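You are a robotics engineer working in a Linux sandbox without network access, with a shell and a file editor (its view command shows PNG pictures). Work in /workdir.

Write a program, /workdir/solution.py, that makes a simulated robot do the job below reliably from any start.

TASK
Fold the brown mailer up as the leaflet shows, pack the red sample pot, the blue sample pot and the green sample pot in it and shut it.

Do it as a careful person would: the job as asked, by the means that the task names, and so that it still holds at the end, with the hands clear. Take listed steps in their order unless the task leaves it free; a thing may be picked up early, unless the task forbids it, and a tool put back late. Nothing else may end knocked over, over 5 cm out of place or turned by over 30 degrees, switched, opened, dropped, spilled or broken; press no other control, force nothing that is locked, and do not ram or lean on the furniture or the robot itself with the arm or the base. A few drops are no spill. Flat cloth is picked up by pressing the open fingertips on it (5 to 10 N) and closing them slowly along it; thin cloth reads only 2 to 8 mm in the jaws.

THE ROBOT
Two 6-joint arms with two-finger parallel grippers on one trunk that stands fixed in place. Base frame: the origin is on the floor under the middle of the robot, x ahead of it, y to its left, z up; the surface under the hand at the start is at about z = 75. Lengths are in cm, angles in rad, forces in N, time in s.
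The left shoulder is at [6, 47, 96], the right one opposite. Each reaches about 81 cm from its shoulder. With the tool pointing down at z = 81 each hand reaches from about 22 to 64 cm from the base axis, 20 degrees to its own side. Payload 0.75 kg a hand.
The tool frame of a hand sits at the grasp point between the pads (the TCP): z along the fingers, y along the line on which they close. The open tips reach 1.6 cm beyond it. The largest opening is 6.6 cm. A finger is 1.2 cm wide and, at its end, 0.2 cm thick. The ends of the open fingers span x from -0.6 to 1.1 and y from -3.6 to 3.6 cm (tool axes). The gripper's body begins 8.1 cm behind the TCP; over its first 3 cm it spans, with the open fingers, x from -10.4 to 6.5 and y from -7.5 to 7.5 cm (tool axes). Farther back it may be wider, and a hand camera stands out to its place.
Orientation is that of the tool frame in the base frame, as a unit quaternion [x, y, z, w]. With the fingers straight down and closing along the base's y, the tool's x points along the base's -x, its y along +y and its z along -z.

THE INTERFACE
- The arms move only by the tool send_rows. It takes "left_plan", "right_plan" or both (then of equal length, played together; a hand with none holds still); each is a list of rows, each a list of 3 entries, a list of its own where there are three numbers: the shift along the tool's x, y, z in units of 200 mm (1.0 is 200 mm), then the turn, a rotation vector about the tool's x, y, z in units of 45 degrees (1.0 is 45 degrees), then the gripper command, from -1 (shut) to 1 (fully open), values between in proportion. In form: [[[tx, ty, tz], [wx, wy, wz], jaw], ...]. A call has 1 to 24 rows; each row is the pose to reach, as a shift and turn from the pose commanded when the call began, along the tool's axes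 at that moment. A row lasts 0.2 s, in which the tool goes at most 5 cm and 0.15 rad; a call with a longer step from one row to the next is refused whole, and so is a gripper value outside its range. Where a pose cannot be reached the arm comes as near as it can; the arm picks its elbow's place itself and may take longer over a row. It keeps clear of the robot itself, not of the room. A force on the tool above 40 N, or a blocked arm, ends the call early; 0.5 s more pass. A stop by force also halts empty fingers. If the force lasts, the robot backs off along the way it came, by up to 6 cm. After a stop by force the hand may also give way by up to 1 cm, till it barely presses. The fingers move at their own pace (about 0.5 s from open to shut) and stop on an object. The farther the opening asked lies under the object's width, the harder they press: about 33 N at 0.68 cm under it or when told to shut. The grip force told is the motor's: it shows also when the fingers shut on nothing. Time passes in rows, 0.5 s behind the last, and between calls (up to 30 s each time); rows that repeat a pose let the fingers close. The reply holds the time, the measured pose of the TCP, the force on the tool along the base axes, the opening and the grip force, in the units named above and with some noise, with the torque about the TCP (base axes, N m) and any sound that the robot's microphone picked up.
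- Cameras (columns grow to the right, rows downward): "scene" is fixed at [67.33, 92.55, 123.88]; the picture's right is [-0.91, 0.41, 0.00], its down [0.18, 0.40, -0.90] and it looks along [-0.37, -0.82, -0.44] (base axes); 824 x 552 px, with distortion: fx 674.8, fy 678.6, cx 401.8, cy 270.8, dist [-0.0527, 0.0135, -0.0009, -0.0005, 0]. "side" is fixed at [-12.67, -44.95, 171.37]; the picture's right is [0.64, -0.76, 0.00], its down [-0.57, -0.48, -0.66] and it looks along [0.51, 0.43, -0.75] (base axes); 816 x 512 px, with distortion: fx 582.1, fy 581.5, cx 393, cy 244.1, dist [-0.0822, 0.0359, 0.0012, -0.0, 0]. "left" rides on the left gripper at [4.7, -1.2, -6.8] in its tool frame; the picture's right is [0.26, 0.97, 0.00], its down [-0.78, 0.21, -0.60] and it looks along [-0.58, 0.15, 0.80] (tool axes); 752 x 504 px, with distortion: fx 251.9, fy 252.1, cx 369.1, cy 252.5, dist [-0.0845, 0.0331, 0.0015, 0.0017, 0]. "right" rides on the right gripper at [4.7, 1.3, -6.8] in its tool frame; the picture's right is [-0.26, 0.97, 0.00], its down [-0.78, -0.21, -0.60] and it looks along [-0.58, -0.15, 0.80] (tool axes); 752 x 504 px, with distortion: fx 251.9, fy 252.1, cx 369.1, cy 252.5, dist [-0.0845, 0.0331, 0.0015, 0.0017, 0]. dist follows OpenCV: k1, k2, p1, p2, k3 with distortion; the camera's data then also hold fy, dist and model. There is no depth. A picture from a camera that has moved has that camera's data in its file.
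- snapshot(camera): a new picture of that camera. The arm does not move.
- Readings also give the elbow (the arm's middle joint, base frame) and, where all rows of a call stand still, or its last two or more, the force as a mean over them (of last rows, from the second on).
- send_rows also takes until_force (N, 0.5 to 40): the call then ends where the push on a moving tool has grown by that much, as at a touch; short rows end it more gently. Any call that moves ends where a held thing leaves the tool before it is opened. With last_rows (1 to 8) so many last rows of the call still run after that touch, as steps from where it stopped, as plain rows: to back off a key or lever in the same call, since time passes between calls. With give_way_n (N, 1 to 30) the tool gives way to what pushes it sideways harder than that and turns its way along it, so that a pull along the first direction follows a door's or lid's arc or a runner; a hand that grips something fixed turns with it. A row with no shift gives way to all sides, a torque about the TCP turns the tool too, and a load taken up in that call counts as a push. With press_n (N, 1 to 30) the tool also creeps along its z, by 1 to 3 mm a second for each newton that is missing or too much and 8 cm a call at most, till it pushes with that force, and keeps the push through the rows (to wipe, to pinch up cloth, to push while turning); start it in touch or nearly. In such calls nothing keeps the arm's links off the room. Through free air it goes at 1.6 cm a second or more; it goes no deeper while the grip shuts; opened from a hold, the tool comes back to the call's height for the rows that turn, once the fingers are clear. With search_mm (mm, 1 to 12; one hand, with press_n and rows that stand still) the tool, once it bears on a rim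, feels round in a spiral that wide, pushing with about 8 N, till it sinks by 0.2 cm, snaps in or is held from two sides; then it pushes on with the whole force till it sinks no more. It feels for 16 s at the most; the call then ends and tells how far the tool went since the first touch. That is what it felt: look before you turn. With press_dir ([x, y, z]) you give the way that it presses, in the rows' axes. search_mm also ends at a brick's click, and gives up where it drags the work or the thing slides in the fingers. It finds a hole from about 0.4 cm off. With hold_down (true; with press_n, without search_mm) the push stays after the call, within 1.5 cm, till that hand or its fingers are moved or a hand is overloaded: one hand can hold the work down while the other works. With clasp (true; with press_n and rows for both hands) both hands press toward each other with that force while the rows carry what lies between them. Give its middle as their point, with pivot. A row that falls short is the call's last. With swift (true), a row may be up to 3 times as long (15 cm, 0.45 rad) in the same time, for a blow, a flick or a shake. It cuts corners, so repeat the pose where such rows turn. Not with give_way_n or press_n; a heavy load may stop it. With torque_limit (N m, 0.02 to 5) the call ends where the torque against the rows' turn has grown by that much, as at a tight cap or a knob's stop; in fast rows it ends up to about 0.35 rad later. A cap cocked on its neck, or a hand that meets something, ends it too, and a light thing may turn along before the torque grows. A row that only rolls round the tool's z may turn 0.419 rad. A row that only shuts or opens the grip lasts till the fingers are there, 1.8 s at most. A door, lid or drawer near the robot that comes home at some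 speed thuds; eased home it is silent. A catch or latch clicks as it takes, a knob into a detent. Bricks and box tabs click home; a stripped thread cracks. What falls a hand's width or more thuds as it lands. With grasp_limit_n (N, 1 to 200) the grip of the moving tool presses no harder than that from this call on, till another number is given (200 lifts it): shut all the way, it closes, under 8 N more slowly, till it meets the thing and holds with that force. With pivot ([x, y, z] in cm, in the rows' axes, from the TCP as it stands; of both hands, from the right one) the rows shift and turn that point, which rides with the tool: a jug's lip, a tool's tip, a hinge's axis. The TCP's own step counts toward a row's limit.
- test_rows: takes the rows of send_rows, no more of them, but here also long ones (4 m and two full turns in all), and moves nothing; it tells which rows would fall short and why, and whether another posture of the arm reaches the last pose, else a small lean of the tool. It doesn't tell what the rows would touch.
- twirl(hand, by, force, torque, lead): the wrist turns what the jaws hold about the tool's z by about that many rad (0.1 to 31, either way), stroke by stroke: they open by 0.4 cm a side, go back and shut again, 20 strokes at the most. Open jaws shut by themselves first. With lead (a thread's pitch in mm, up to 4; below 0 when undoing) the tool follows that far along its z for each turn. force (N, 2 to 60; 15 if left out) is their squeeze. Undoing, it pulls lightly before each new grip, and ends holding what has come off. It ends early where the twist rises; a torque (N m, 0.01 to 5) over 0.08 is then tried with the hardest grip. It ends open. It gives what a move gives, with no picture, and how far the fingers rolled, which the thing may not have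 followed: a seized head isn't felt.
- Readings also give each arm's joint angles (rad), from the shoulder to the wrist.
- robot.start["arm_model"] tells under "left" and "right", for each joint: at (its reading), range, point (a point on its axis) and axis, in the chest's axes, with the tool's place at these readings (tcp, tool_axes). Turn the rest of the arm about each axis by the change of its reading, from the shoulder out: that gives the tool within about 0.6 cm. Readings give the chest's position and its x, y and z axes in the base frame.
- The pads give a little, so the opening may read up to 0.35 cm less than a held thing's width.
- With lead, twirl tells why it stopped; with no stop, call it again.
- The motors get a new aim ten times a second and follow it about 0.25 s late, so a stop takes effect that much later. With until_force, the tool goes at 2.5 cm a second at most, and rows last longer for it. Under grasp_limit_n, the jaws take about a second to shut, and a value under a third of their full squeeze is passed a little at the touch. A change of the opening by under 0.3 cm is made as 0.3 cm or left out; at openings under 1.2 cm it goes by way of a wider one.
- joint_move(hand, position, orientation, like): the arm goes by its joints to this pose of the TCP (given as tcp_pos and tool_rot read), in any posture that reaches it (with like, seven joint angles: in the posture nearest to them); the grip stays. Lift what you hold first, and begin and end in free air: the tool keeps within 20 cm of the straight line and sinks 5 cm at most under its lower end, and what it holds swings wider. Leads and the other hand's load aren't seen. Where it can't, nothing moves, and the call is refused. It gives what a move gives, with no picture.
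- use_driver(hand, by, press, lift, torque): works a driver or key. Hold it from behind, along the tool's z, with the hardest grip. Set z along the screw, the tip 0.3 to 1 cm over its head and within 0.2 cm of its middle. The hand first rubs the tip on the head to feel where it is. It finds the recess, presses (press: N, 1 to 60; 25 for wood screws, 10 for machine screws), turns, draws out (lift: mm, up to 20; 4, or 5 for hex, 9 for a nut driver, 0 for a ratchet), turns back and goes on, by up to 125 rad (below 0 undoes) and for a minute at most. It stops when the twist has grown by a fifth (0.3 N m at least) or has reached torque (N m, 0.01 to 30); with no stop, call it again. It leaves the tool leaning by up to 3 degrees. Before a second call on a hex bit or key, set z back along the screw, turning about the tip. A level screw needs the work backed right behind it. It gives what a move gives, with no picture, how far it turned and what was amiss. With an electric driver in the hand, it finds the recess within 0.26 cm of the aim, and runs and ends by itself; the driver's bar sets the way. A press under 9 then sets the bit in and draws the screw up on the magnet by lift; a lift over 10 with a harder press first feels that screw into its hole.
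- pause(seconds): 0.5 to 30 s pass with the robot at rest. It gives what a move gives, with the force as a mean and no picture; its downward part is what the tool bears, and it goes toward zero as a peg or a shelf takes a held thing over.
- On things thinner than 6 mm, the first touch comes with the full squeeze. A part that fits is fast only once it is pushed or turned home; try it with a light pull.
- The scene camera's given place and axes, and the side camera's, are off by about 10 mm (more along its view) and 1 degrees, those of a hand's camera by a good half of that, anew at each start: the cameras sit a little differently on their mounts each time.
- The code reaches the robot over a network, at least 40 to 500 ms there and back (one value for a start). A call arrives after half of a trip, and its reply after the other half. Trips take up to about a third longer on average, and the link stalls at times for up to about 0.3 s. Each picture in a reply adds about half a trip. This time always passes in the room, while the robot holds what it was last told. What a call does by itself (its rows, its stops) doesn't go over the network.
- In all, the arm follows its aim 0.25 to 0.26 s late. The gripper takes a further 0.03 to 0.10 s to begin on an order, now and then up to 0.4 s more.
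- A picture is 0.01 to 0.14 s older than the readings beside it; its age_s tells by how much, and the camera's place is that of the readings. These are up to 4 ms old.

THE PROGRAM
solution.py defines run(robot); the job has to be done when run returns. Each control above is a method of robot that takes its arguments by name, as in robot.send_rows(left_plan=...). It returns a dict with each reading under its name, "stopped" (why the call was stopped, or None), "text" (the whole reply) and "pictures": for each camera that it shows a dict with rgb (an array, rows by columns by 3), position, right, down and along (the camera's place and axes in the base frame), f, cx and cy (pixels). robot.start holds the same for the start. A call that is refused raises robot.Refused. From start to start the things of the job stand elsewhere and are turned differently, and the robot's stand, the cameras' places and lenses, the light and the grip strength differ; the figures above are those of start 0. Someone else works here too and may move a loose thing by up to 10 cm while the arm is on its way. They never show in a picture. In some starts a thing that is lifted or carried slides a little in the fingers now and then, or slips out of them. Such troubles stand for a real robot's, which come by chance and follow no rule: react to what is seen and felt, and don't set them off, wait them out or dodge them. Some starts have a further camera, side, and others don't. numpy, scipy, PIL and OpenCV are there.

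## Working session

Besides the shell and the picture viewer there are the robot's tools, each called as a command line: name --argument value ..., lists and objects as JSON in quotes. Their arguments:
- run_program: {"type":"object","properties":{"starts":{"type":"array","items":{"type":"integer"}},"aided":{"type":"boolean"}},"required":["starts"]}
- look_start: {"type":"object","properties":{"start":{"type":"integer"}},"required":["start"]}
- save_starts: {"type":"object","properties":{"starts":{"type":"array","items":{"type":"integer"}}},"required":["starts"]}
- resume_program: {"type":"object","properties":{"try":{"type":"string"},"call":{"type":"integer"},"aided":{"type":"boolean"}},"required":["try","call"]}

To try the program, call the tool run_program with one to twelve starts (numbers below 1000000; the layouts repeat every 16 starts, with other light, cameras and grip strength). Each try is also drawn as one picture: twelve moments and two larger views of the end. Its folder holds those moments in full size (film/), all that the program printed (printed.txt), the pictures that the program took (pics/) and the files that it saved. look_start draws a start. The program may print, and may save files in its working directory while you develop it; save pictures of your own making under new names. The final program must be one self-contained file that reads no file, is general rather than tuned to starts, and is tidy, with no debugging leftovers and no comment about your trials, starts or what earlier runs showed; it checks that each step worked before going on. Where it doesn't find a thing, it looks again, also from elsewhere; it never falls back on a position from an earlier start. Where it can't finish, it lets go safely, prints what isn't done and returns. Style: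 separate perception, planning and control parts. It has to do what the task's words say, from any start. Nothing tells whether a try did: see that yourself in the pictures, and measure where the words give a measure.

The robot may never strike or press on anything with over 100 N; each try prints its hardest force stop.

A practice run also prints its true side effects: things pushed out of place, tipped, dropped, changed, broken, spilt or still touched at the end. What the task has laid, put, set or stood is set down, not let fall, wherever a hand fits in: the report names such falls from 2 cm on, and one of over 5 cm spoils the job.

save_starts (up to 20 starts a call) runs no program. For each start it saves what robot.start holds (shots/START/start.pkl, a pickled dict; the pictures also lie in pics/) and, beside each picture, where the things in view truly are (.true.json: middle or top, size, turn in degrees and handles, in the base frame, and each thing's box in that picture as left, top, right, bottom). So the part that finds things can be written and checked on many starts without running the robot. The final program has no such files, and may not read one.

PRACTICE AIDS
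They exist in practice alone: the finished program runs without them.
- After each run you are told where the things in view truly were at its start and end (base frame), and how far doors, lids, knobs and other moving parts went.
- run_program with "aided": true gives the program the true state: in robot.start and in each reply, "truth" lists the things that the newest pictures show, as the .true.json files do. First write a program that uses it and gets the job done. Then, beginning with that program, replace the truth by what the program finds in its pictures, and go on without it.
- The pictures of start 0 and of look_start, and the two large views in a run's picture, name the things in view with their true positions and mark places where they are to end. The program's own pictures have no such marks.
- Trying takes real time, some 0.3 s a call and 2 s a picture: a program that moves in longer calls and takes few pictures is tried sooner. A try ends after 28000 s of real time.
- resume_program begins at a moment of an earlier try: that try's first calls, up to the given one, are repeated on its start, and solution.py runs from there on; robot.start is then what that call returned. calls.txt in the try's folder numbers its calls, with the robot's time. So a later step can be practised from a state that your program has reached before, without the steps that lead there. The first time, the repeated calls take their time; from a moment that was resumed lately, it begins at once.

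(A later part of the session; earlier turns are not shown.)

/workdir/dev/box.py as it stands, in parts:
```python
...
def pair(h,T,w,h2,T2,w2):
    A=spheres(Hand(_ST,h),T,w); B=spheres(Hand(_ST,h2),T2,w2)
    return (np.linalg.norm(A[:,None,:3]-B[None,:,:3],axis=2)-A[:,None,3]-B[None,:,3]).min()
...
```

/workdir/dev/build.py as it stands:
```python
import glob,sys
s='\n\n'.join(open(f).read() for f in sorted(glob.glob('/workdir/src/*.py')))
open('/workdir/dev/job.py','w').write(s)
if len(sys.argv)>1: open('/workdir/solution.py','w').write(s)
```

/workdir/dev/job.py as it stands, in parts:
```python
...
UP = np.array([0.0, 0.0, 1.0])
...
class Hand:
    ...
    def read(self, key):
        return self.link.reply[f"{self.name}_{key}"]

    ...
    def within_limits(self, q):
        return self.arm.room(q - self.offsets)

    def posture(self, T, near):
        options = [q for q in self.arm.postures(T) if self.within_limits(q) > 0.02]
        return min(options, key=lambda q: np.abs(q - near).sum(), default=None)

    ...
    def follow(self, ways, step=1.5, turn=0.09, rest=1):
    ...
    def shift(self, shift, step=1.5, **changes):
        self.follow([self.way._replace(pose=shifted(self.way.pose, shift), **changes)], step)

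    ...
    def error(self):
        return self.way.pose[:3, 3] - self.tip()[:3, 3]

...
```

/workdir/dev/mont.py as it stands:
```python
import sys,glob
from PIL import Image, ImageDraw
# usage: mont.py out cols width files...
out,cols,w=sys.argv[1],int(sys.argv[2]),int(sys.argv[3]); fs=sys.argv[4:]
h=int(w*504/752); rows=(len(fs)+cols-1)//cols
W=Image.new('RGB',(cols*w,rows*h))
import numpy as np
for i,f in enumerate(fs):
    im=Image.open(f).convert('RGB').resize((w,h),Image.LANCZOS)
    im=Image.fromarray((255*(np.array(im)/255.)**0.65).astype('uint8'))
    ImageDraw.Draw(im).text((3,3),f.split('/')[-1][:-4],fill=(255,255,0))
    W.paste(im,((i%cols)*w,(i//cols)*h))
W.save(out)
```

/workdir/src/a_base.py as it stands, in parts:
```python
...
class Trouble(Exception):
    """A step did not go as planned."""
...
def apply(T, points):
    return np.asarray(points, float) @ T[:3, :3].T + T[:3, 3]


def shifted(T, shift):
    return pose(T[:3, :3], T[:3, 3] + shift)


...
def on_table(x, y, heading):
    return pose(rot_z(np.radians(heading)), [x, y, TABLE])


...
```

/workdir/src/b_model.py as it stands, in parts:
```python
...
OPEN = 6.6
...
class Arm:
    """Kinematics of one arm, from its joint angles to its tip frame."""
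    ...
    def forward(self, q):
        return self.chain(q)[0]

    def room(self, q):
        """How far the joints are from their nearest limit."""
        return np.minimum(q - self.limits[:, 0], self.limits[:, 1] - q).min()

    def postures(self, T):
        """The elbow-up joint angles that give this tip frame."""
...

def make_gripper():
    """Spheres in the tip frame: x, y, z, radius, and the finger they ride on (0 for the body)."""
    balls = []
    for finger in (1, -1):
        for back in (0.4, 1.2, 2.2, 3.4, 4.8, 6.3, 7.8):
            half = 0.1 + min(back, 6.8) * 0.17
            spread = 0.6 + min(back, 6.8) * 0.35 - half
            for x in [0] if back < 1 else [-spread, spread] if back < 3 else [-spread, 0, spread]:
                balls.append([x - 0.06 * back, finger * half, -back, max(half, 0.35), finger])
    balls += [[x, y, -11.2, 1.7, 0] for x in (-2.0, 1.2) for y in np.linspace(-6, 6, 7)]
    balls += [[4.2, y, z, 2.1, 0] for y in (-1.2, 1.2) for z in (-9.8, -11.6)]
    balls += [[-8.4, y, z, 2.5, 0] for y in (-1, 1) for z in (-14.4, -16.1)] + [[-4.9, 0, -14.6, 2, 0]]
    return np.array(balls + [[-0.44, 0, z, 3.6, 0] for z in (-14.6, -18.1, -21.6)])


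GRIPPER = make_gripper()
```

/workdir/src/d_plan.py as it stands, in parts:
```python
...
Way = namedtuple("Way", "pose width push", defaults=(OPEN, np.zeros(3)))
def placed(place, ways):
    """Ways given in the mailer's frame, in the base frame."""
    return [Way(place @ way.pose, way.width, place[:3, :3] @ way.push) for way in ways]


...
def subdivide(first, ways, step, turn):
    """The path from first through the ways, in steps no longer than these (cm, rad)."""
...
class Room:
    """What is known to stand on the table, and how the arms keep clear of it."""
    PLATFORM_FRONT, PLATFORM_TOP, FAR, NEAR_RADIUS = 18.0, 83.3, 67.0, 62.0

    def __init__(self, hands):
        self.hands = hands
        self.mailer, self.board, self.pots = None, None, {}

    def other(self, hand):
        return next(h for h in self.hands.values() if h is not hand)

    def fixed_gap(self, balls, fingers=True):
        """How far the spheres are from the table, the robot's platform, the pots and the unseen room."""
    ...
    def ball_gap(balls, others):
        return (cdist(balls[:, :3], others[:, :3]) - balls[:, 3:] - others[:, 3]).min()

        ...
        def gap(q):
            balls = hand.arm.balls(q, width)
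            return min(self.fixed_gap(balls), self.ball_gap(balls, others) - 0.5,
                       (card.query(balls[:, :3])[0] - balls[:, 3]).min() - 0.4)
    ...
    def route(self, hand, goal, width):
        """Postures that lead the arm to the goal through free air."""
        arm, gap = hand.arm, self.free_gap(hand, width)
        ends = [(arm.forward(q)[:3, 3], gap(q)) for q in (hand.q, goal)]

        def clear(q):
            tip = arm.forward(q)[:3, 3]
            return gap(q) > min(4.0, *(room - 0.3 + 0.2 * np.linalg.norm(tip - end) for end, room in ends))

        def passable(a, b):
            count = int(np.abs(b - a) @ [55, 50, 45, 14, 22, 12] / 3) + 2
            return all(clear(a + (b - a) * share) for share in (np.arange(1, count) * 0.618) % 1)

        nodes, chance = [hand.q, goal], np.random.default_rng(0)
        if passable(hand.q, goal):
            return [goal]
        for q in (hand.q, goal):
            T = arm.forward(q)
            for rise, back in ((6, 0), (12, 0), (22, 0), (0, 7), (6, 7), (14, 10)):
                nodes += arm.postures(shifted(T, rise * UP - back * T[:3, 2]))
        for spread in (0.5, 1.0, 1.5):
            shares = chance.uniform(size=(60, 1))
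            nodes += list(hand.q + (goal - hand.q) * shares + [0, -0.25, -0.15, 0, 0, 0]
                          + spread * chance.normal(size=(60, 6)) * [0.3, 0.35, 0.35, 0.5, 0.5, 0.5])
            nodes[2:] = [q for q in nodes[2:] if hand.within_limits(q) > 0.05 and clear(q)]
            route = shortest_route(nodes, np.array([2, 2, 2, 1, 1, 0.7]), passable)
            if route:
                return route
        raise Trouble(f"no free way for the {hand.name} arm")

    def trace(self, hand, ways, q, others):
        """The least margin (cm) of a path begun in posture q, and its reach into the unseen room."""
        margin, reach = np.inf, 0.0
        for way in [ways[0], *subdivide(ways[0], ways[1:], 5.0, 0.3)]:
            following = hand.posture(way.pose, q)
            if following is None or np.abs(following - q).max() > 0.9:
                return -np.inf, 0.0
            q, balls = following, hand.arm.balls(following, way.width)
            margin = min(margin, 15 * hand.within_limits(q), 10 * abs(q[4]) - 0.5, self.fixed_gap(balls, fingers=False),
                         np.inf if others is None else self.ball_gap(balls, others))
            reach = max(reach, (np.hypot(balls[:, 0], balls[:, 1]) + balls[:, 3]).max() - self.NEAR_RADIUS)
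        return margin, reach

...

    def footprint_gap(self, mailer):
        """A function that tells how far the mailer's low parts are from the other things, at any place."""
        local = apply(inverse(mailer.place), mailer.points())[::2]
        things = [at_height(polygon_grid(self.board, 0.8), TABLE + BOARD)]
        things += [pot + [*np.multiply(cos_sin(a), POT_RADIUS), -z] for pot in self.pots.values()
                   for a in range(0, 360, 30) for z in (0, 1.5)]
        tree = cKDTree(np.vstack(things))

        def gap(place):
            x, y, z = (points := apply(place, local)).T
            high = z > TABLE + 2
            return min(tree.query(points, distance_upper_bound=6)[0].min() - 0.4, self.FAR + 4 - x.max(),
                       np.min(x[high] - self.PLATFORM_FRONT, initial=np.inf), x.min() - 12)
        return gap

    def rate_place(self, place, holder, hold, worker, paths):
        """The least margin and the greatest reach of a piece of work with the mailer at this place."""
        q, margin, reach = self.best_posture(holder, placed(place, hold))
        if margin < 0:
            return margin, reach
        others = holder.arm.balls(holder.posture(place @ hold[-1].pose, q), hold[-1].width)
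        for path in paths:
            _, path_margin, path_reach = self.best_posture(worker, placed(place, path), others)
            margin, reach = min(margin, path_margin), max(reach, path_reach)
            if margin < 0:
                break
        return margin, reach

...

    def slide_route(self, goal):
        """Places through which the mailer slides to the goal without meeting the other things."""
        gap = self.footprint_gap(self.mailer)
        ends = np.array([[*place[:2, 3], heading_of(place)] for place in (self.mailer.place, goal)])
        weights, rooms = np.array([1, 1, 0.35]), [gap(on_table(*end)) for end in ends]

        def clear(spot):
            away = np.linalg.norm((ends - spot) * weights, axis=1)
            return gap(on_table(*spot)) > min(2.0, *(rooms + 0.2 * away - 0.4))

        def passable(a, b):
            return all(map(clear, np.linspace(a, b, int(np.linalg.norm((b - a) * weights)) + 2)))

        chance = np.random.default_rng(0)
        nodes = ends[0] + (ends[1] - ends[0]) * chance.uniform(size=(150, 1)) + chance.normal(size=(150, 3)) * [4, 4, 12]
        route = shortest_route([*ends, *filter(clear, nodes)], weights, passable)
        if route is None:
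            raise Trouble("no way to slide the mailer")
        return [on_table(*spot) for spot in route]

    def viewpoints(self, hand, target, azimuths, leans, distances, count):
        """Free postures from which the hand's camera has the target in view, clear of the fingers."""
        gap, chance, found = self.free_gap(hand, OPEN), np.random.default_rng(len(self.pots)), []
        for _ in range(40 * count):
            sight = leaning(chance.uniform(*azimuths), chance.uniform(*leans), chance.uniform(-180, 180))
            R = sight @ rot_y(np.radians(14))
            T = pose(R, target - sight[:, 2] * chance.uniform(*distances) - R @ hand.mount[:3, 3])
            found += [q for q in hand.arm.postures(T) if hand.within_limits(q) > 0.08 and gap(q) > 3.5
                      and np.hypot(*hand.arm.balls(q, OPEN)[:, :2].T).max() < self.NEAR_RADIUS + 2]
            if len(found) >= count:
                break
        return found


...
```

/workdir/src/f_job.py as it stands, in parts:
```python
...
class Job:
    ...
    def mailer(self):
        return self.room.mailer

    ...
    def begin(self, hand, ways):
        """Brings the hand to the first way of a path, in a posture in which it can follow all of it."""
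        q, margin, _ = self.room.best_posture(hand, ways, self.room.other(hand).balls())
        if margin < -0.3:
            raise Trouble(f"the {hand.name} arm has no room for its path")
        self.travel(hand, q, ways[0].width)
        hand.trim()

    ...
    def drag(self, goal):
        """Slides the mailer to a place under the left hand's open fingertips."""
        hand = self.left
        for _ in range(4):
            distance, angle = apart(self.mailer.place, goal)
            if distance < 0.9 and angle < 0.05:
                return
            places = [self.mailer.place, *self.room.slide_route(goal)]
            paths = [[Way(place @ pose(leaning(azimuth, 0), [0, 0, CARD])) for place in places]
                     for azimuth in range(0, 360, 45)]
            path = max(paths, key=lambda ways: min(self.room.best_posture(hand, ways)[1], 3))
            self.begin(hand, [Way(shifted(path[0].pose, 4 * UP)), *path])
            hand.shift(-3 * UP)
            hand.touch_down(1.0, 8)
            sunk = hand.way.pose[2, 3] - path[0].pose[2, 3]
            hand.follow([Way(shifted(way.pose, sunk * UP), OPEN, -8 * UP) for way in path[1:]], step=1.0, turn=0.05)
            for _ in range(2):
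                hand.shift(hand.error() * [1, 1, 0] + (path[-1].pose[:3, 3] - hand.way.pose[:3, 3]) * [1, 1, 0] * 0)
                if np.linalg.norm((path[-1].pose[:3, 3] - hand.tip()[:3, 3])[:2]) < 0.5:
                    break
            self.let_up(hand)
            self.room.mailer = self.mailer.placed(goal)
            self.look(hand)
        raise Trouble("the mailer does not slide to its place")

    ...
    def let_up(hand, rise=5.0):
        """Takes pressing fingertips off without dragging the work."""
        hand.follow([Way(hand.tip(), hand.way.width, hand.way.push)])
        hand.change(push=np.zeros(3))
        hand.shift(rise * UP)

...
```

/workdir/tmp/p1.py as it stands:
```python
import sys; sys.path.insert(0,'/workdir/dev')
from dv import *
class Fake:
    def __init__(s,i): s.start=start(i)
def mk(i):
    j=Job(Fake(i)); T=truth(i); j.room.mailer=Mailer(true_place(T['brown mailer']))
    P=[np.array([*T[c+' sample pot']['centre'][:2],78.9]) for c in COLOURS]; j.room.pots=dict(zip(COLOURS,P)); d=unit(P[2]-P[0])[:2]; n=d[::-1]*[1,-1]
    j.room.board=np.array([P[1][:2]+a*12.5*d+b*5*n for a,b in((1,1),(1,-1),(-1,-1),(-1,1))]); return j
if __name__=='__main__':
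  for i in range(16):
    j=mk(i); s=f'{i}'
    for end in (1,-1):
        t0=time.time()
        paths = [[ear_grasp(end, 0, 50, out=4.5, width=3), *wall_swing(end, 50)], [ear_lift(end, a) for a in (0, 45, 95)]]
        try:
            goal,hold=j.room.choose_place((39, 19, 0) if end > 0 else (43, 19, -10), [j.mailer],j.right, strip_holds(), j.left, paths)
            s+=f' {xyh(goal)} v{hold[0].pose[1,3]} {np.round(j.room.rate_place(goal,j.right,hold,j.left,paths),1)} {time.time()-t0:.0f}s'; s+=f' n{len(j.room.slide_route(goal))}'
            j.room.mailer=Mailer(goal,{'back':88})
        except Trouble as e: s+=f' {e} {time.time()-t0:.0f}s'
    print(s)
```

View /workdir/tmp/m.png

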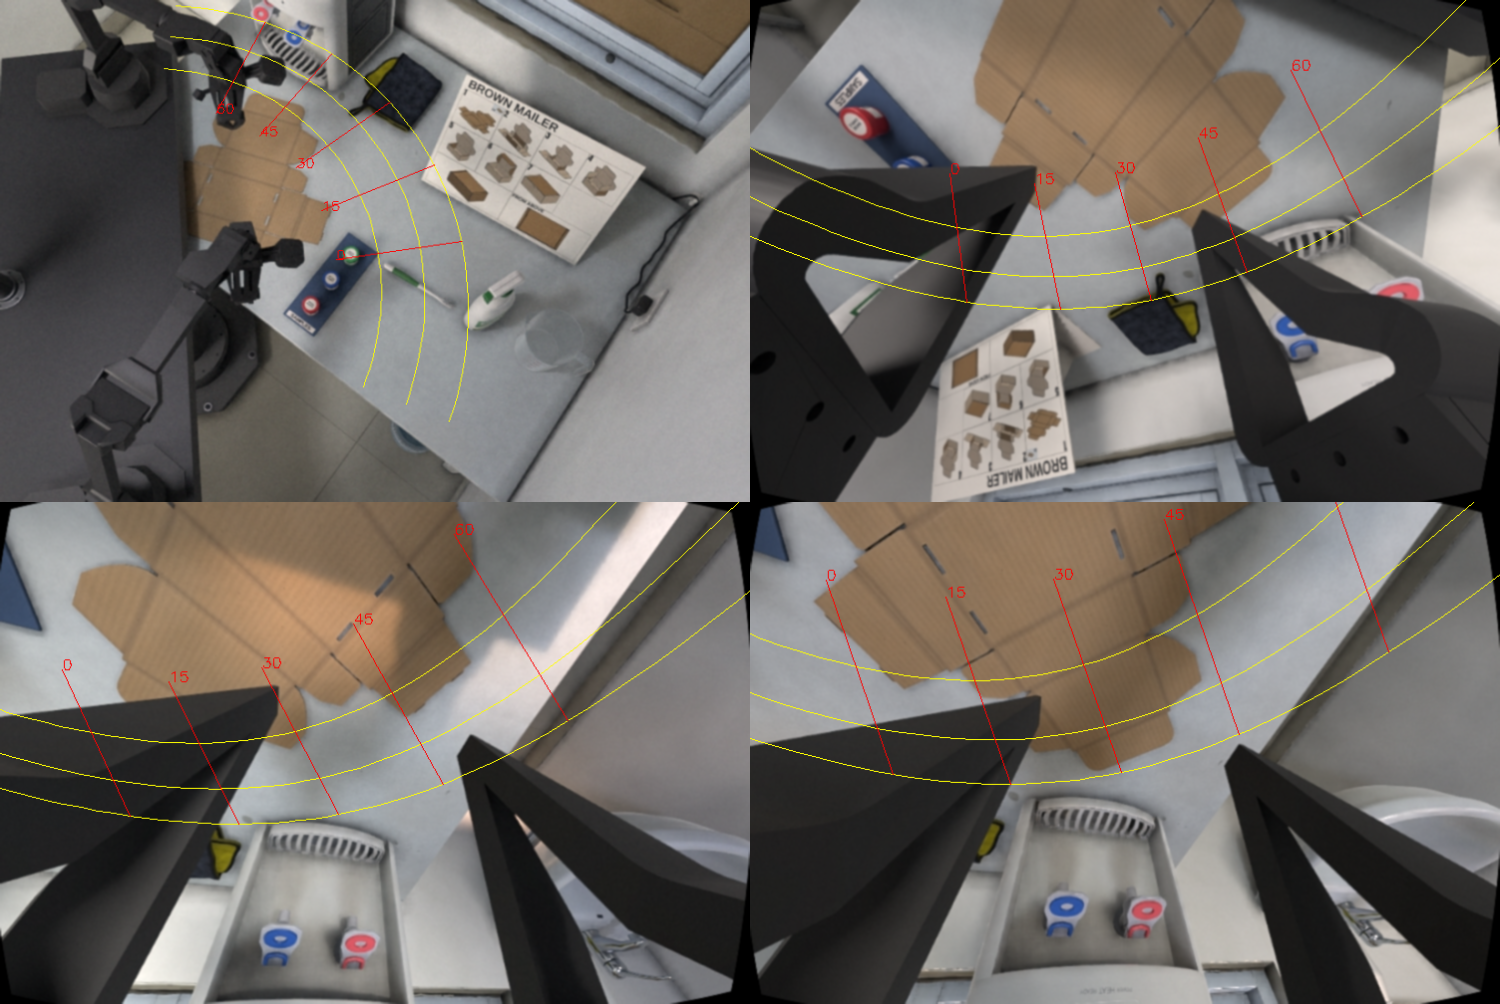

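```bash
cd /workdir && python3 - <<'E'
import re
p='src/d_plan.py'; s=open(p).read()
a=s.index('    def trace(self'); b=s.index('    def footprint_gap')
s=s[:a]+'''    def margin(self, hand, ways, q, others):
        """The least margin (cm) to obstacles and joint limits on a path begun in posture q."""
        least = np.inf
        for way in [ways[0], *subdivide(ways[0], ways[1:], 5.0, 0.3)]:
            following = hand.posture(way.pose, q)
            if following is None or np.abs(following - q).max() > 0.9:
                return -np.inf
            q, balls = following, hand.arm.balls(following, way.width)
            least = min(least, 15 * hand.within_limits(q), 10 * abs(q[4]) - 0.5, self.fixed_gap(balls, fingers=False),
                        np.inf if others is None else self.ball_gap(balls, others))
        return least

    def best_posture(self, hand, ways, others=None):
        """The posture in which to begin a path, and the path's margin."""
        options = [(q, self.margin(hand, ways, q, others)) for q in hand.arm.postures(ways[0].pose)]
        return max(options, key=lambda o: min(o[1], self.ENOUGH) - 0.02 * np.abs(o[0] - hand.q).sum(),
                   default=(None, -np.inf))

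'''+s[b:]
a=s.index('    def rate_place'); b=s.index('    def slide_route')
s=s[:a]+'''    def work_margin(self, place, holder, hold, worker, paths, needed):
        """The least margin of a piece of work with the mailer at this place; ends early below needed."""
        q, least = self.best_posture(holder, placed(place, hold))
        for path in paths:
            if least < needed:
                break
            others = holder.arm.balls(holder.posture(place @ hold[-1].pose, q), hold[-1].width)
            least = min(least, self.best_posture(worker, placed(place, path), others)[1])
        return least

    def choose_place(self, liked, shapes, holder, holds, worker, paths):
        """The place and the hold that leave the work enough margin, near the liked (x, y, heading).

        Places where the wrist reaches far out, where unseen things may stand, are shunned."""
        gaps = [self.footprint_gap(shape) for shape in shapes]
        wrists = np.array([apply(way.pose, -UP * Arm.HAND) for path in paths for way in path])

        def cost(spot):
            reach = np.hypot(*apply(on_table(*spot), wrists)[:, :2].T).max()
            return 0.04 * np.linalg.norm((spot - liked) * [1, 1, 0.3]) + 0.1 * max(reach + 5 - self.NEAR, 0)

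        spots = [np.add(liked, (dx, dy, turn)) for dx in range(-8, 9, 2) for dy in np.arange(-6, 17, 1.5)
                 for turn in range(-28, 29, 7)]
        best = (-np.inf, None, None)
        for spot_cost, spot in sorted(((cost(spot), spot) for spot in spots), key=lambda pair: pair[0]):
            needed, place = max(best[0] + spot_cost, 0.3), on_table(*spot)
            if needed >= self.ENOUGH:
                break
            free = min(self.ENOUGH, *(gap(place) for gap in gaps))
            for hold in holds if free > max(needed, 0.8) else []:
                margin = min(free, self.work_margin(place, holder, hold, worker, paths, needed))
                if margin > needed:
                    best, needed = (margin - spot_cost, place, hold), margin
        if best[1] is None:
            raise Trouble("no room to work on the mailer")
        return best[1:]

'''+s[b:]
s=s.replace("PLATFORM_FRONT, PLATFORM_TOP, FAR, NEAR_RADIUS = 18.0, 83.3, 67.0, 62.0","PLATFORM_FRONT, PLATFORM_TOP = 18.0, 83.3\n    FAR, NEAR, ENOUGH = 67.0, 67.0, 1.5")
s=s.replace("""        def clear(q):
            tip = arm.forward(q)[:3, 3]
            return gap(q) > min(4.0, *(room - 0.3 + 0.2 * np.linalg.norm(tip - end) for end, room in ends))
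""","""        farthest = max(self.NEAR, arm.radius(hand.q) + 1, arm.radius(goal) + 1)

        def clear(q):
            tip = arm.forward(q)[:3, 3]
            needed = min(4.0, *(room - 0.3 + 0.2 * np.linalg.norm(tip - end) for end, room in ends))
            return gap(q) > needed and arm.radius(q) < farthest
""").replace("(hand.q, goal)]\n\n        farthest","(hand.q, goal)]\n        farthest")
s=s.replace("and np.hypot(*hand.arm.balls(q, OPEN)[:, :2].T).max() < self.NEAR_RADIUS + 2]","and hand.arm.radius(q) < self.NEAR]")
open(p,'w').write(s)
p='src/b_model.py'; s=open(p).read()
s=s.replace('''

def make_gripper''','''
    def radius(self, q):
        """How far from the robot's axis the gripper reaches."""
        return (np.hypot(*apply(self.forward(q), GRIPPER[:, :3])[:, :2].T) + GRIPPER[:, 3]).max()


def make_gripper''')
open(p,'w').write(s)
p='src/f_job.py'; s=open(p).read()
s=s.replace("q, margin, _ = self.room.best_posture","q, margin = self.room.best_posture")
a=s.index('            for _ in range(2):\n                hand.shift(hand.error()'); b=s.index('            self.let_up(hand)\n            self.room.mailer = self.mailer.placed(goal)')
s=s[:a]+s[b:]
s=s.replace("""            hand.follow([Way(shifted(way.pose, sunk * UP), OPEN, -8 * UP) for way in path[1:]], step=1.0, turn=0.05)
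""","""            hand.follow([Way(shifted(way.pose, sunk * UP), OPEN, -8 * UP) for way in path[1:]], step=1.0, turn=0.05)
            hand.shift(hand.error() * [1, 1, 0])
""")
open(p,'w').write(s)
E
python3 dev/build.py; sed -i "s/ {np.round(j.room.rate_place(goal,j.right,hold,j.left,paths),1)}/ {j.room.work_margin(goal,j.right,hold,j.left,paths,0):.1f}/; s/in range(16)/in (0,1,2,4,6,8,10)/" tmp/p1.py; timeout 550 python3 tmp/p1.py
cat > dev/show.sh <<'E'
#!/bin/bash
# show.sh: logs of the newest run; pictures: pics.sh
cd /workdir; N=$(ls runs | sort | tail -1 | cut -d_ -f1); for R in runs/${N}_*; do echo "#### $R"; if [ -n "$1" ]; then grep -E "$1" $R/log.txt; else cat $R/log.txt; fi | tail -${2:-200} | cut -c1-260; grep -A12 Traceback $R/printed.txt; done
E
cat > dev/pics.sh <<'E'
#!/bin/bash
# pics.sh n cols width [start]: last n overlays of each start of the newest run
cd /workdir; N=$(ls runs | sort | tail -1 | cut -d_ -f1); python3 dev/mont.py tmp/m.png ${2:-3} ${3:-520} $(for R in runs/${N}_start${4:-*}; do ls $R/o*.jpg | tail -${1:-3}; done)
E
chmod +x dev/*.sh
```

```text
0 [31. 28.  0.] v-17.5 1.6 0s n2 [ 43.  28. -10.] v-19.5 1.6 1s n2
1 [37.  14.5 21. ] v-17.5 1.6 0s n4 [47.  14.5  4. ] v-17.5 1.6 1s n1
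2 [31. 28.  0.] v-17.5 1.6 0s n1 [49.  20.5  4. ] v-20.5 1.6 0s n3
4 [35. 19. 14.] v-17.5 1.6 1s n1 [ 37.  16. -24.] v-17.5 1.6 1s n1
6 [33.  23.5  7. ] v-17.5 1.6 0s n1 [ 43.   23.5 -10. ] v-17.5 1.6 1s n2
8 [31.  29.5  0. ] v-19.5 1.6 0s n2 [ 41.  28. -17.] v-19.5 1.6 1s n2
10 [39.  20.5 21. ] v-20.5 1.1 0s n3 [47. 19.  4.] v-19.5 1.6 0s n1
```

run_program --starts '[0,4,11]' --aided true

```text
start 0: the program ran to its end; ended at 41 s after 36 calls; force stops 0; side effects: none; picture: runs/029_start0/film.png
truly, at the start (base frame, cm): brown mailer middle [29.0, 29.6, 75.1], turned -120.0 degrees; red sample pot middle [24.1, -0.9, 77.2], turned -91.0 degrees; brown mailer inside top [29.3, 29.4, 75.3], turned -120.0 degrees; blue sample pot middle [31.6, -1.0, 77.2], turned -91.0 degrees; green sample pot middle [39.1, -1.2, 77.2], turned -91.0 degrees; sample board middle [31.6, -1.0, 75.2], turned -91.0 degrees; brown mailer left outer wall middle [35.2, 40.4, 75.1], turned to -0.0 degrees (shut 90.0, open 0.0); brown mailer right lid wing middle [39.3, 11.4, 75.1], turned to 0.0 degrees (shut 90.0, open 0.0); brown mailer left wall top middle [36.9, 43.4, 75.1], turned to 0.0 degrees (shut 90.0, open 0.0); brown mailer left back ear middle [42.5, 35.2, 75.1], turned to 0.0 degrees (shut 90.0, open 0.0); brown mailer left inner wall middle [38.6, 46.4, 75.1], turned to 0.0 degrees (shut 90.0, open 0.0); brown mailer left front ear middle [27.0, 44.1, 75.1], turned to -0.0 degrees (shut 90.0, open 0.0); brown mailer back wall middle [36.8, 25.0, 75.1], turned to -0.0 degrees (shut 90.0, open 0.0); brown mailer right back ear middle [30.9, 15.0, 75.1], turned to 0.0 degrees (shut 90.0, open 0.0); brown mailer front wall middle [21.1,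 34.0, 75.1], turned to 0.0 degrees (shut 90.0, open 0.0); old toothbrush middle [43.0, -21.0, 75.8], turned -86.0 degrees
truly, at the end (base frame, cm): brown mailer middle [29.0, 29.6, 75.1], turned -120.0 degrees; red sample pot middle [24.1, -0.9, 77.2], turned -91.0 degrees; brown mailer inside top [29.3, 29.4, 75.3], turned -120.0 degrees; blue sample pot middle [31.6, -1.0, 77.2], turned -91.0 degrees; green sample pot middle [39.1, -1.2, 77.2], turned -91.0 degrees; sample board middle [31.6, -1.0, 75.2], turned -91.0 degrees; brown mailer right back ear middle [30.9, 15.0, 75.1], turned to 0.0 degrees (shut 90.0, open 0.0); brown mailer right lid wing middle [39.3, 11.4, 75.1], turned to 0.0 degrees (shut 90.0, open 0.0); brown mailer right inner wall middle [19.3, 12.7, 75.1], turned to 0.0 degrees (shut 90.0, open 0.0); brown mailer right wall top middle [21.0, 15.7, 75.1], turned to 0.0 degrees (shut 90.0, open 0.0); brown mailer right outer wall middle [22.7, 18.7, 75.1], turned to -0.0 degrees (shut 90.0, open 0.0); brown mailer back wall middle [36.8, 25.0, 75.1], turned to -0.0 degrees (shut 90.0, open 0.0); brown mailer lid middle [44.5, 20.6, 75.1], turned to -0.0 degrees (shut 90.0, open 0.0); brown mailer tuck flap middle [51.9, 16.4, 75.1], turned to -0.0 degrees (shut 90.0, open 0.0); brown mailer right front ear middle [15.4, 23.9, 75.1], turned to -0.0 degrees (shut 90.0, open 0.0); brown mailer left front ear middle [27.0, 44.1, 75.1], turned to -0.0 degrees (shut 90.0, open 0.0)
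truly, parts that move: brown mailer left outer wall turns from 90 (shut) to 0 (open) degrees: -0 at the start, -0 to -0 on the way, -0 at the end; brown mailer right lid wing turns from 90 (shut) to 0 (open) degrees: 0 at the start, 0 to 0 on the way, 0 at the end; brown mailer left wall top turns from 90 (shut) to 0 (open) degrees: 0 at the start, 0 to 0 on the way, 0 at the end; brown mailer left back ear turns from 90 (shut) to 0 (open) degrees: 0 at the start, 0 to 0 on the way, 0 at the end; brown mailer left inner wall turns from 90 (shut) to 0 (open) degrees: 0 at the start, 0 to 0 on the way, 0 at the end; brown mailer left front ear turns from 90 (shut) to 0 (open) degrees: -0 at the start, -0 to -0 on the way, -0 at the end; brown mailer back wall turns from 90 (shut) to 0 (open) degrees: -0 at the start, -0 to -0 on the way, -0 at the end; brown mailer right back ear turns from 90 (shut) to 0 (open) degrees: 0 at the start, 0 to 0 on the way, 0 at the end

start 4: the program ran to its end; ended at 198 s after 119 calls; force stops 0; side effects: none; picture: runs/029_start4/film.png
truly, at the start (base frame, cm): brown mailer middle [30.0, 18.4, 75.1], turned -25.0 degrees; red sample pot middle [44.7, -11.2, 77.2], turned -45.0 degrees; brown mailer inside top [30.1, 18.7, 75.3], turned -25.0 degrees; blue sample pot middle [50.0, -5.8, 77.2], turned -45.0 degrees; green sample pot middle [55.2, -0.5, 77.2], turned -45.0 degrees; brown mailer right front ear middle [36.7, 5.3, 75.1], turned to -0.0 degrees (shut 90.0, open 0.0); sample board middle [50.0, -5.8, 75.2], turned -45.0 degrees; brown mailer back wall middle [33.8, 26.6, 75.1], turned to -0.0 degrees (shut 90.0, open 0.0); blue cold water paddle middle [49.6, 49.3, 95.0], turned to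 -0.0 degrees (shut 0.0, open 20.0); brown mailer front wall middle [26.1, 10.2, 75.1], turned to 0.0 degrees (shut 90.0, open 0.0); brown mailer right back ear middle [44.3, 21.5, 75.1], turned to 0.0 degrees (shut 90.0, open 0.0); brown mailer right outer wall middle [41.3, 13.0, 75.1], turned to -0.0 degrees (shut 90.0, open 0.0); brown mailer lid middle [37.6, 34.6, 75.1], turned to -0.0 degrees (shut 90.0, open 0.0); brown mailer right wall top middle [44.4, 11.5, 75.1], turned to 0.0 degrees (shut 90.0, open 0.0); brown mailer right inner wall middle [47.5, 10.1, 75.1], turned to 0.0 degrees (shut 90.0, open 0.0); brown mailer right lid wing middle [47.2, 30.2, 75.1], turned to 0.0 degrees (shut 90.0, open 0.0)
truly, at the end (base frame, cm): brown mailer middle [34.8, 19.8, 75.2], turned -39.0 degrees; red sample pot middle [44.7, -11.2, 77.2], turned -45.0 degrees; brown mailer inside top [35.0, 20.1, 75.3], turned -39.0 degrees; blue sample pot middle [50.0, -5.8, 77.2], turned -45.0 degrees; green sample pot middle [55.2, -0.5, 77.2], turned -45.0 degrees; brown mailer left outer wall middle [25.1, 27.7, 75.2], turned to 0.0 degrees (shut 90.0, open 0.0); brown mailer back wall middle [40.5, 26.9, 75.1], turned to -0.0 degrees (shut 90.0, open 0.0); brown mailer left back ear middle [31.4, 34.1, 75.2], turned to 0.1 degrees (shut 90.0, open 0.0); brown mailer left wall top middle [22.4, 30.0, 75.2], turned to -0.0 degrees (shut 90.0, open 0.0); brown mailer front wall middle [29.1, 12.9, 75.2], turned to 0.1 degrees (shut 90.0, open 0.0); brown mailer left front ear middle [20.1, 20.3, 75.2], turned to 0.0 degrees (shut 90.0, open 0.0); brown mailer left inner wall middle [19.7, 32.1, 75.2], turned to -0.0 degrees (shut 90.0, open 0.0); brown mailer lid middle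 [46.1, 33.7, 75.1], turned to 0.0 degrees (shut 90.0, open 0.0); brown mailer right outer wall middle [44.4, 11.9, 75.2], turned to 0.0 degrees (shut 90.0, open 0.0); brown mailer left lid wing middle [38.0, 40.4, 75.2], turned to 0.0 degrees (shut 90.0, open 0.0); sample board middle [50.0, -5.8, 75.2], turned -45.0 degrees
truly, parts that move: brown mailer right front ear turns from 90 (shut) to 0 (open) degrees: -0 at the start, -0 to -0 on the way, 0 at the end; brown mailer back wall turns from 90 (shut) to 0 (open) degrees: -0 at the start, -0 to -0 on the way, -0 at the end; blue cold water paddle turns from 0 (shut) to 20 (open) degrees: -0 at the start, -0 to -0 on the way, -0 at the end; brown mailer front wall turns from 90 (shut) to 0 (open) degrees: 0 at the start, 0 to 0.1 on the way, 0.1 at the end; brown mailer right back ear turns from 90 (shut) to 0 (open) degrees: 0 at the start, 0 to 0 on the way, 0 at the end; brown mailer right outer wall turns from 90 (shut) to 0 (open) degrees: -0 at the start, -0 to -0 on the way, 0 at the end; brown mailer lid turns from 90 (shut) to 0 (open) degrees: -0 at the start, -0 to -0 on the way, 0 at the end; brown mailer right wall top turns from 90 (shut) to 0 (open) degrees: 0 at the start, 0 to 0 on the way, 0 at the end

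start 11: the program ran to its end; ended at 25 s after 18 calls; force stops 0; side effects: none; picture: runs/029_start11/film.png
truly, at the start (base frame, cm): brown mailer middle [36.1, 9.7, 75.1], turned -80.0 degrees; red sample pot middle [37.0, -18.7, 77.2], turned -85.0 degrees; brown mailer inside top [36.5, 9.7, 75.3], turned -80.0 degrees; blue sample pot middle [44.4, -18.1, 77.2], turned -85.0 degrees; green sample pot middle [51.9, -17.4, 77.2], turned -85.0 degrees; sample board middle [44.4, -18.1, 75.2], turned -85.0 degrees; brown mailer right inner wall middle [39.4, -9.4, 75.1], turned to 0.0 degrees (shut 90.0, open 0.0); brown mailer right wall top middle [38.9, -6.1, 75.1], turned to 0.0 degrees (shut 90.0, open 0.0); old toothbrush middle [48.0, -36.0, 75.8], turned -86.0 degrees; brown mailer right outer wall middle [38.3, -2.6, 75.1], turned to -0.0 degrees (shut 90.0, open 0.0); brown mailer right front ear middle [29.3, -3.3, 75.1], turned to -0.0 degrees (shut 90.0, open 0.0); brown mailer front wall middle [27.2, 8.1, 75.1], turned to 0.0 degrees (shut 90.0, open 0.0); brown mailer right back ear middle [46.9, -0.2, 75.1], turned to 0.0 degrees (shut 90.0, open 0.0); spray bottle trigger middle [48.1, -50.7, 97.5], turned to -0.0 degrees (shut 0.0, open 20.0); brown mailer left front ear middle [25.4, 19.6, 75.1], turned to -0.0 degrees (shut 90.0, open 0.0); brown mailer left outer wall middle [34.0, 22.0, 75.1], turned to -0.0 degrees (shut 90.0, open 0.0)
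truly, at the end (base frame, cm): brown mailer middle [36.1, 9.7, 75.1], turned -80.0 degrees; red sample pot middle [37.0, -18.7, 77.2], turned -85.0 degrees; brown mailer inside top [36.5, 9.7, 75.3], turned -80.0 degrees; blue sample pot middle [44.4, -18.1, 77.2], turned -85.0 degrees; green sample pot middle [51.9, -17.4, 77.2], turned -85.0 degrees; brown mailer right back ear middle [46.9, -0.2, 75.1], turned to 0.0 degrees (shut 90.0, open 0.0); brown mailer right outer wall middle [38.3, -2.6, 75.1], turned to -0.0 degrees (shut 90.0, open 0.0); brown mailer right wall top middle [38.9, -6.1, 75.1], turned to 0.0 degrees (shut 90.0, open 0.0); brown mailer right inner wall middle [39.4, -9.4, 75.1], turned to 0.0 degrees (shut 90.0, open 0.0); brown mailer right lid wing middle [55.7, 2.4, 75.1], turned to 0.0 degrees (shut 90.0, open 0.0); brown mailer back wall middle [45.1, 11.2, 75.1], turned to -0.0 degrees (shut 90.0, open 0.0); sample board middle [44.4, -18.1, 75.2], turned -85.0 degrees; brown mailer right front ear middle [29.3, -3.3, 75.1], turned to -0.0 degrees (shut 90.0, open 0.0); brown mailer lid middle [53.8, 12.7, 75.1], turned to -0.0 degrees (shut 90.0, open 0.0); brown mailer front wall middle [27.2, 8.1, 75.1], turned to 0.0 degrees (shut 90.0, open 0.0); brown mailer tuck flap middle [62.2, 14.2, 75.1], turned to -0.0 degrees (shut 90.0, open 0.0)
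truly, parts that move: brown mailer right inner wall turns from 90 (shut) to 0 (open) degrees: 0 at the start, 0 to 0 on the way, 0 at the end; brown mailer right wall top turns from 90 (shut) to 0 (open) degrees: 0 at the start, 0 to 0 on the way, 0 at the end; brown mailer right outer wall turns from 90 (shut) to 0 (open) degrees: -0 at the start, -0 to -0 on the way, -0 at the end; brown mailer right front ear turns from 90 (shut) to 0 (open) degrees: -0 at the start, -0 to -0 on the way, -0 at the end; brown mailer front wall turns from 90 (shut) to 0 (open) degrees: 0 at the start, 0 to 0 on the way, 0 at the end; brown mailer right back ear turns from 90 (shut) to 0 (open) degrees: 0 at the start, 0 to 0 on the way, 0 at the end; spray bottle trigger turns from 0 (shut) to 20 (open) degrees: -0 at the start, -0 to -0 on the way, -0 at the end; brown mailer left front ear turns from 90 (shut) to 0 (open) degrees: -0 at the start, -0 to -0 on the way, -0 at the end
```

```bash
cd /workdir && dev/show.sh; dev/pics.sh 3 3 520
```

```text
#### runs/029_start0
  [1] fit#1 m=0.99 e=264 [ 29.5  29.8 -29.6]  | TRUE [29.0, 29.6] -30.0 tilt0 
  poor shot 0.80 77
  poor shot 0.92 79
  poor shot 0.89 67
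  poor shot 0.89 65
  poor shot 0.91 76
  poor shot 0.86 82
FAILED j.calibrate() Trouble('the right camera does not see the blank well') ['calibrate:1173', 'shoot_blank:1196']
   TRUE [29.0, 29.6] -30.0 tilt0 
#### runs/029_start11
  [1] fit#1 m=1.00 e=322 [36.8 10.4 10.4]  | TRUE [36.1, 9.7] 10.0 tilt0 
  poor shot 0.90 72
FAILED j.calibrate() Trouble('joint_move was refused: it found no way there; nothing moved') ['calibrate:1173', 'shoot_blank:1188', 'travel:1126', 'jump:1055', 'call:937']
   TRUE [36.1, 9.7] 10.0 tilt0 
#### runs/029_start4
  [1] fit#1 m=1.00 e=191 [30.  19.4 64.6]  | TRUE [30.0, 18.4] 65.0 tilt0 
  poor shot 0.79 184
  poor shot 0.80 173
  poor shot 0.79 174
  poor shot 0.77 173
  poor shot 0.77 136
  poor shot 0.96 107
  offsets [-0.6 -0.2  0.2  2.5 -0.3  0.3] [-0.9 -0.4  0.6  2.   0.4  0.8] [29.98 18.16 65.17] misfit 1.1 | TRUE [30.0, 18.4] 65.0 tilt0 
== j.calibrate() done: call 59 t=100 cpu=5
{'red': array([ 44.24, -11.47,  78.9 ]), 'blue': array([49.49, -6.15, 78.9 ]), 'green': array([54.7 , -0.87, 78.9 ])} [[44.7, -11.2, 77.2], [50.0, -5.8, 77.2], [55.2, -0.5, 77.2]] [ 38.   -10.9   45.06 -17.76  61.81  -0.51  54.75   6.35]
== j.find_pots(); print(j.room.pots,[G["spy"].truth.get(c+" sample pot",{}).get("centre") for c in COLOURS],j.room.board.ravel()) done: call 66 t=109 cpu=1
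  place [33. 19.  7.]
  [68] shift l tip [-0.2 -0.2  1.5] err [ 0.2  0.2 -0.2] felt [-0. -0. -5.] w 6.61
  [69] shift l tip [0.1 0.1 0.2] err [-0.1 -0.1 -0.2] felt [0. 1. 6.] w 6.61
  [70] shift l tip [0.  0.1 0.2] err [-0.  -0.1 -0.6] felt [-0. -1.  1.] w 6.61
  [71] shift l tip [0.  0.1 0.2] err [-0.  -0.1  0. ] felt [1. 1. 1.] w 6.58
  [72] drag l tip [ 1.9 -2.   0.2] err [ 0.2 -0.4 -0. ] felt [-0. -1. -9.] w 6.61
  [73] shift l tip [ 1.9 -2.1  0.2] err [ 0.2 -0.6  0. ] felt [ 1. -1.  0.] w 6.61
  [74] let_up l tip [ 2.  -2.   0.2] err [-0.  -0.1  0. ] felt [ 0.  0. -4.] w 6.58
  [75] change l tip [ 1.8 -2.3  0.4] err [ 0.1  0.2 -0.2] felt [-0. -1. -7.] w 6.61
  [76] shift l tip [ 1.9 -2.   5. ] err [ 0.  -0.1  0.2] felt [0. 1. 3.] w 6.61
  [79] fit#8 m=0.84 e=7 [32.6 19.8  5.5]  | TRUE [31.6, 18.2] 60.0 tilt0 
  [79] fit#9 m=1.00 e=181 [31.4 17.9 60.7]  | TRUE [31.6, 18.2] 60.0 tilt0 
  [81] shift l tip [-0.   0.1  1.2] err [ 0.  -0.1  0.1] felt [-0. -1. -2.] w 6.61
  [82] shift l tip [-0.  -0.1  0.2] err [ 0.   0.1 -0.2] felt [-0.  0. -1.] w 6.61
  [83] shift l tip [ 0.  -0.1  0.1] err [-0.   0.1 -0.5] felt [-1. -1. -4.] w 6.61
  [84] shift l tip [-0.  -0.   0.2] err [ 0.  0. -0.] felt [ 0.  1. -4.] w 6.58
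  [85] drag l tip [ 1.1 -0.3  0.2] err [ 0.6 -0.5 -0. ] felt [ 1. -2. -5.] w 6.58
  [86] shift l tip [ 1.9 -0.9  0.2] err [ 0.4 -0.4 -0. ] felt [ 1. -1. -5.] w 6.58
  [87] let_up l tip [ 1.9 -0.9  0.2] err [0. 0. 0.] felt [-0.  0. -8.] w 6.58
  [88] change l tip [ 1.9 -0.9  0.2] err [ 0.  -0.1 -0. ] felt [-0. -0. -0.] w 6.61
  [89] shift l tip [ 1.8 -0.8  5.1] err [ 0.1 -0.1  0.1] felt [0. 0. 4.] w 6.61
  [92] fit#10 m=0.77 e=12 [33.1 18.7 10.7]  | TRUE [34.6, 19.9] 56.0 tilt0 
  [92] fit#11 m=0.99 e=198 [34.4 19.6 56.2]  | TRUE [34.6, 19.9] 56.0 tilt0 
  [94] shift l tip [-0.1  0.1  1.2] err [ 0.1 -0.1  0.1] felt [0. 1. 6.] w 6.61
  [95] shift l tip [0.  0.1 0.2] err [-0.  -0.1 -0.2] felt [-0. -1.  0.] w 6.61
  [96] shift l tip [0.  0.1 0.2] err [-0.  -0.1 -0.6] felt [-0. -2. -4.] w 6.61
  [97] shift l tip [-0.   0.1  0.2] err [ 0.  -0.1 -0. ] felt [ 0.  0. -4.] w 6.58
  [98] drag l tip [-1.   1.1  0.2] err [-0.3 -0.3  0.1] felt [-1. -1. -6.] w 6.61
  [99] shift l tip [-1.2  0.6  0.2] err [-0.3 -0.1  0. ] felt [ -1.  -1. -12.] w 6.58
  [100] let_up l tip [-1.3  0.6  0.2] err [ 0. -0. -0.] felt [ 0. -0. -8.] w 6.58
  [101] change l tip [-1.1  0.4  0.3] err [-0.1  0.2 -0.1] felt [-0.  0. -4.] w 6.61
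  [102] shift l tip [-1.1  0.4  5.2] err [-0.1  0.2 -0. ] felt [-0. -0. -7.] w 6.61
  [105] fit#12 m=0.75 e=15 [32.  17.7 11.5]  | TRUE [35.1, 19.9] 53.0 tilt0 
  [105] fit#13 m=0.99 e=190 [34.8 19.6 53.9]  | TRUE [35.1, 19.9] 53.0 tilt0 
  [107] shift l tip [-0.1 -0.1  1.3] err [ 0.1  0.1 -0. ] felt [0. 1. 3.] w 6.61
  [108] shift l tip [ 0.1 -0.   0.2] err [-0.1  0.  -0.2] felt [-0. -1. -3.] w 6.61
  [109] shift l tip [ 0.1 -0.1  0.2] err [-0.1  0.1 -0.6] felt [-0. -2. -7.] w 6.61
  [110] shift l tip [0.  0.  0.2] err [-0. -0.  0.] felt [-0.  0. -8.] w 6.55
  [111] drag l tip [-1.2  1.4  0.2] err [-0.3 -0.2  0. ] felt [-1. -1. -6.] w 6.61
  [112] shift l tip [-1.4  1.1  0.2] err [-0.5 -0.2  0. ] felt [-1. -0. -6.] w 6.58
  [113] let_up l tip [-1.4  1.1  0.2] err [ 0. -0. -0.] felt [-0. -0. -9.] w 6.61
  [114] change l tip [-1.4  1.1  0.2] err [-0.1 -0.  -0. ] felt [-0. -0. -1.] w 6.61
  [115] shift l tip [-1.3  1.1  5. ] err [-0.1 -0.   0.2] felt [-0.  0.  0.] w 6.61
  [118] fit#14 m=0.74 e=13 [31.4 17.6  9.3]  | TRUE [34.8, 19.8] 51.0 tilt0 
  [118] fit#15 m=0.99 e=195 [34.5 19.6 51.1]  | TRUE [34.8, 19.8] 51.0 tilt0 
FAILED G["verbose"]=True; j.raise_wall(1) Trouble('the mailer does not slide to its place') ['raise_wall:1284', 'drag:1247']
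   TRUE [34.8, 19.8] 51.0 tilt0 
```

```bash
cd /workdir && python3 dev/mont.py tmp/m.png 3 520 runs/029_start0/o00{2,3,4}.jpg runs/029_start4/o00{2,4,7}.jpg; tail -3 runs/029_start11/calls.txt | cut -c1-400
```

```text
15 23.9 s pause
16 24.2 s snapshot
17 25.1 s snapshot
```

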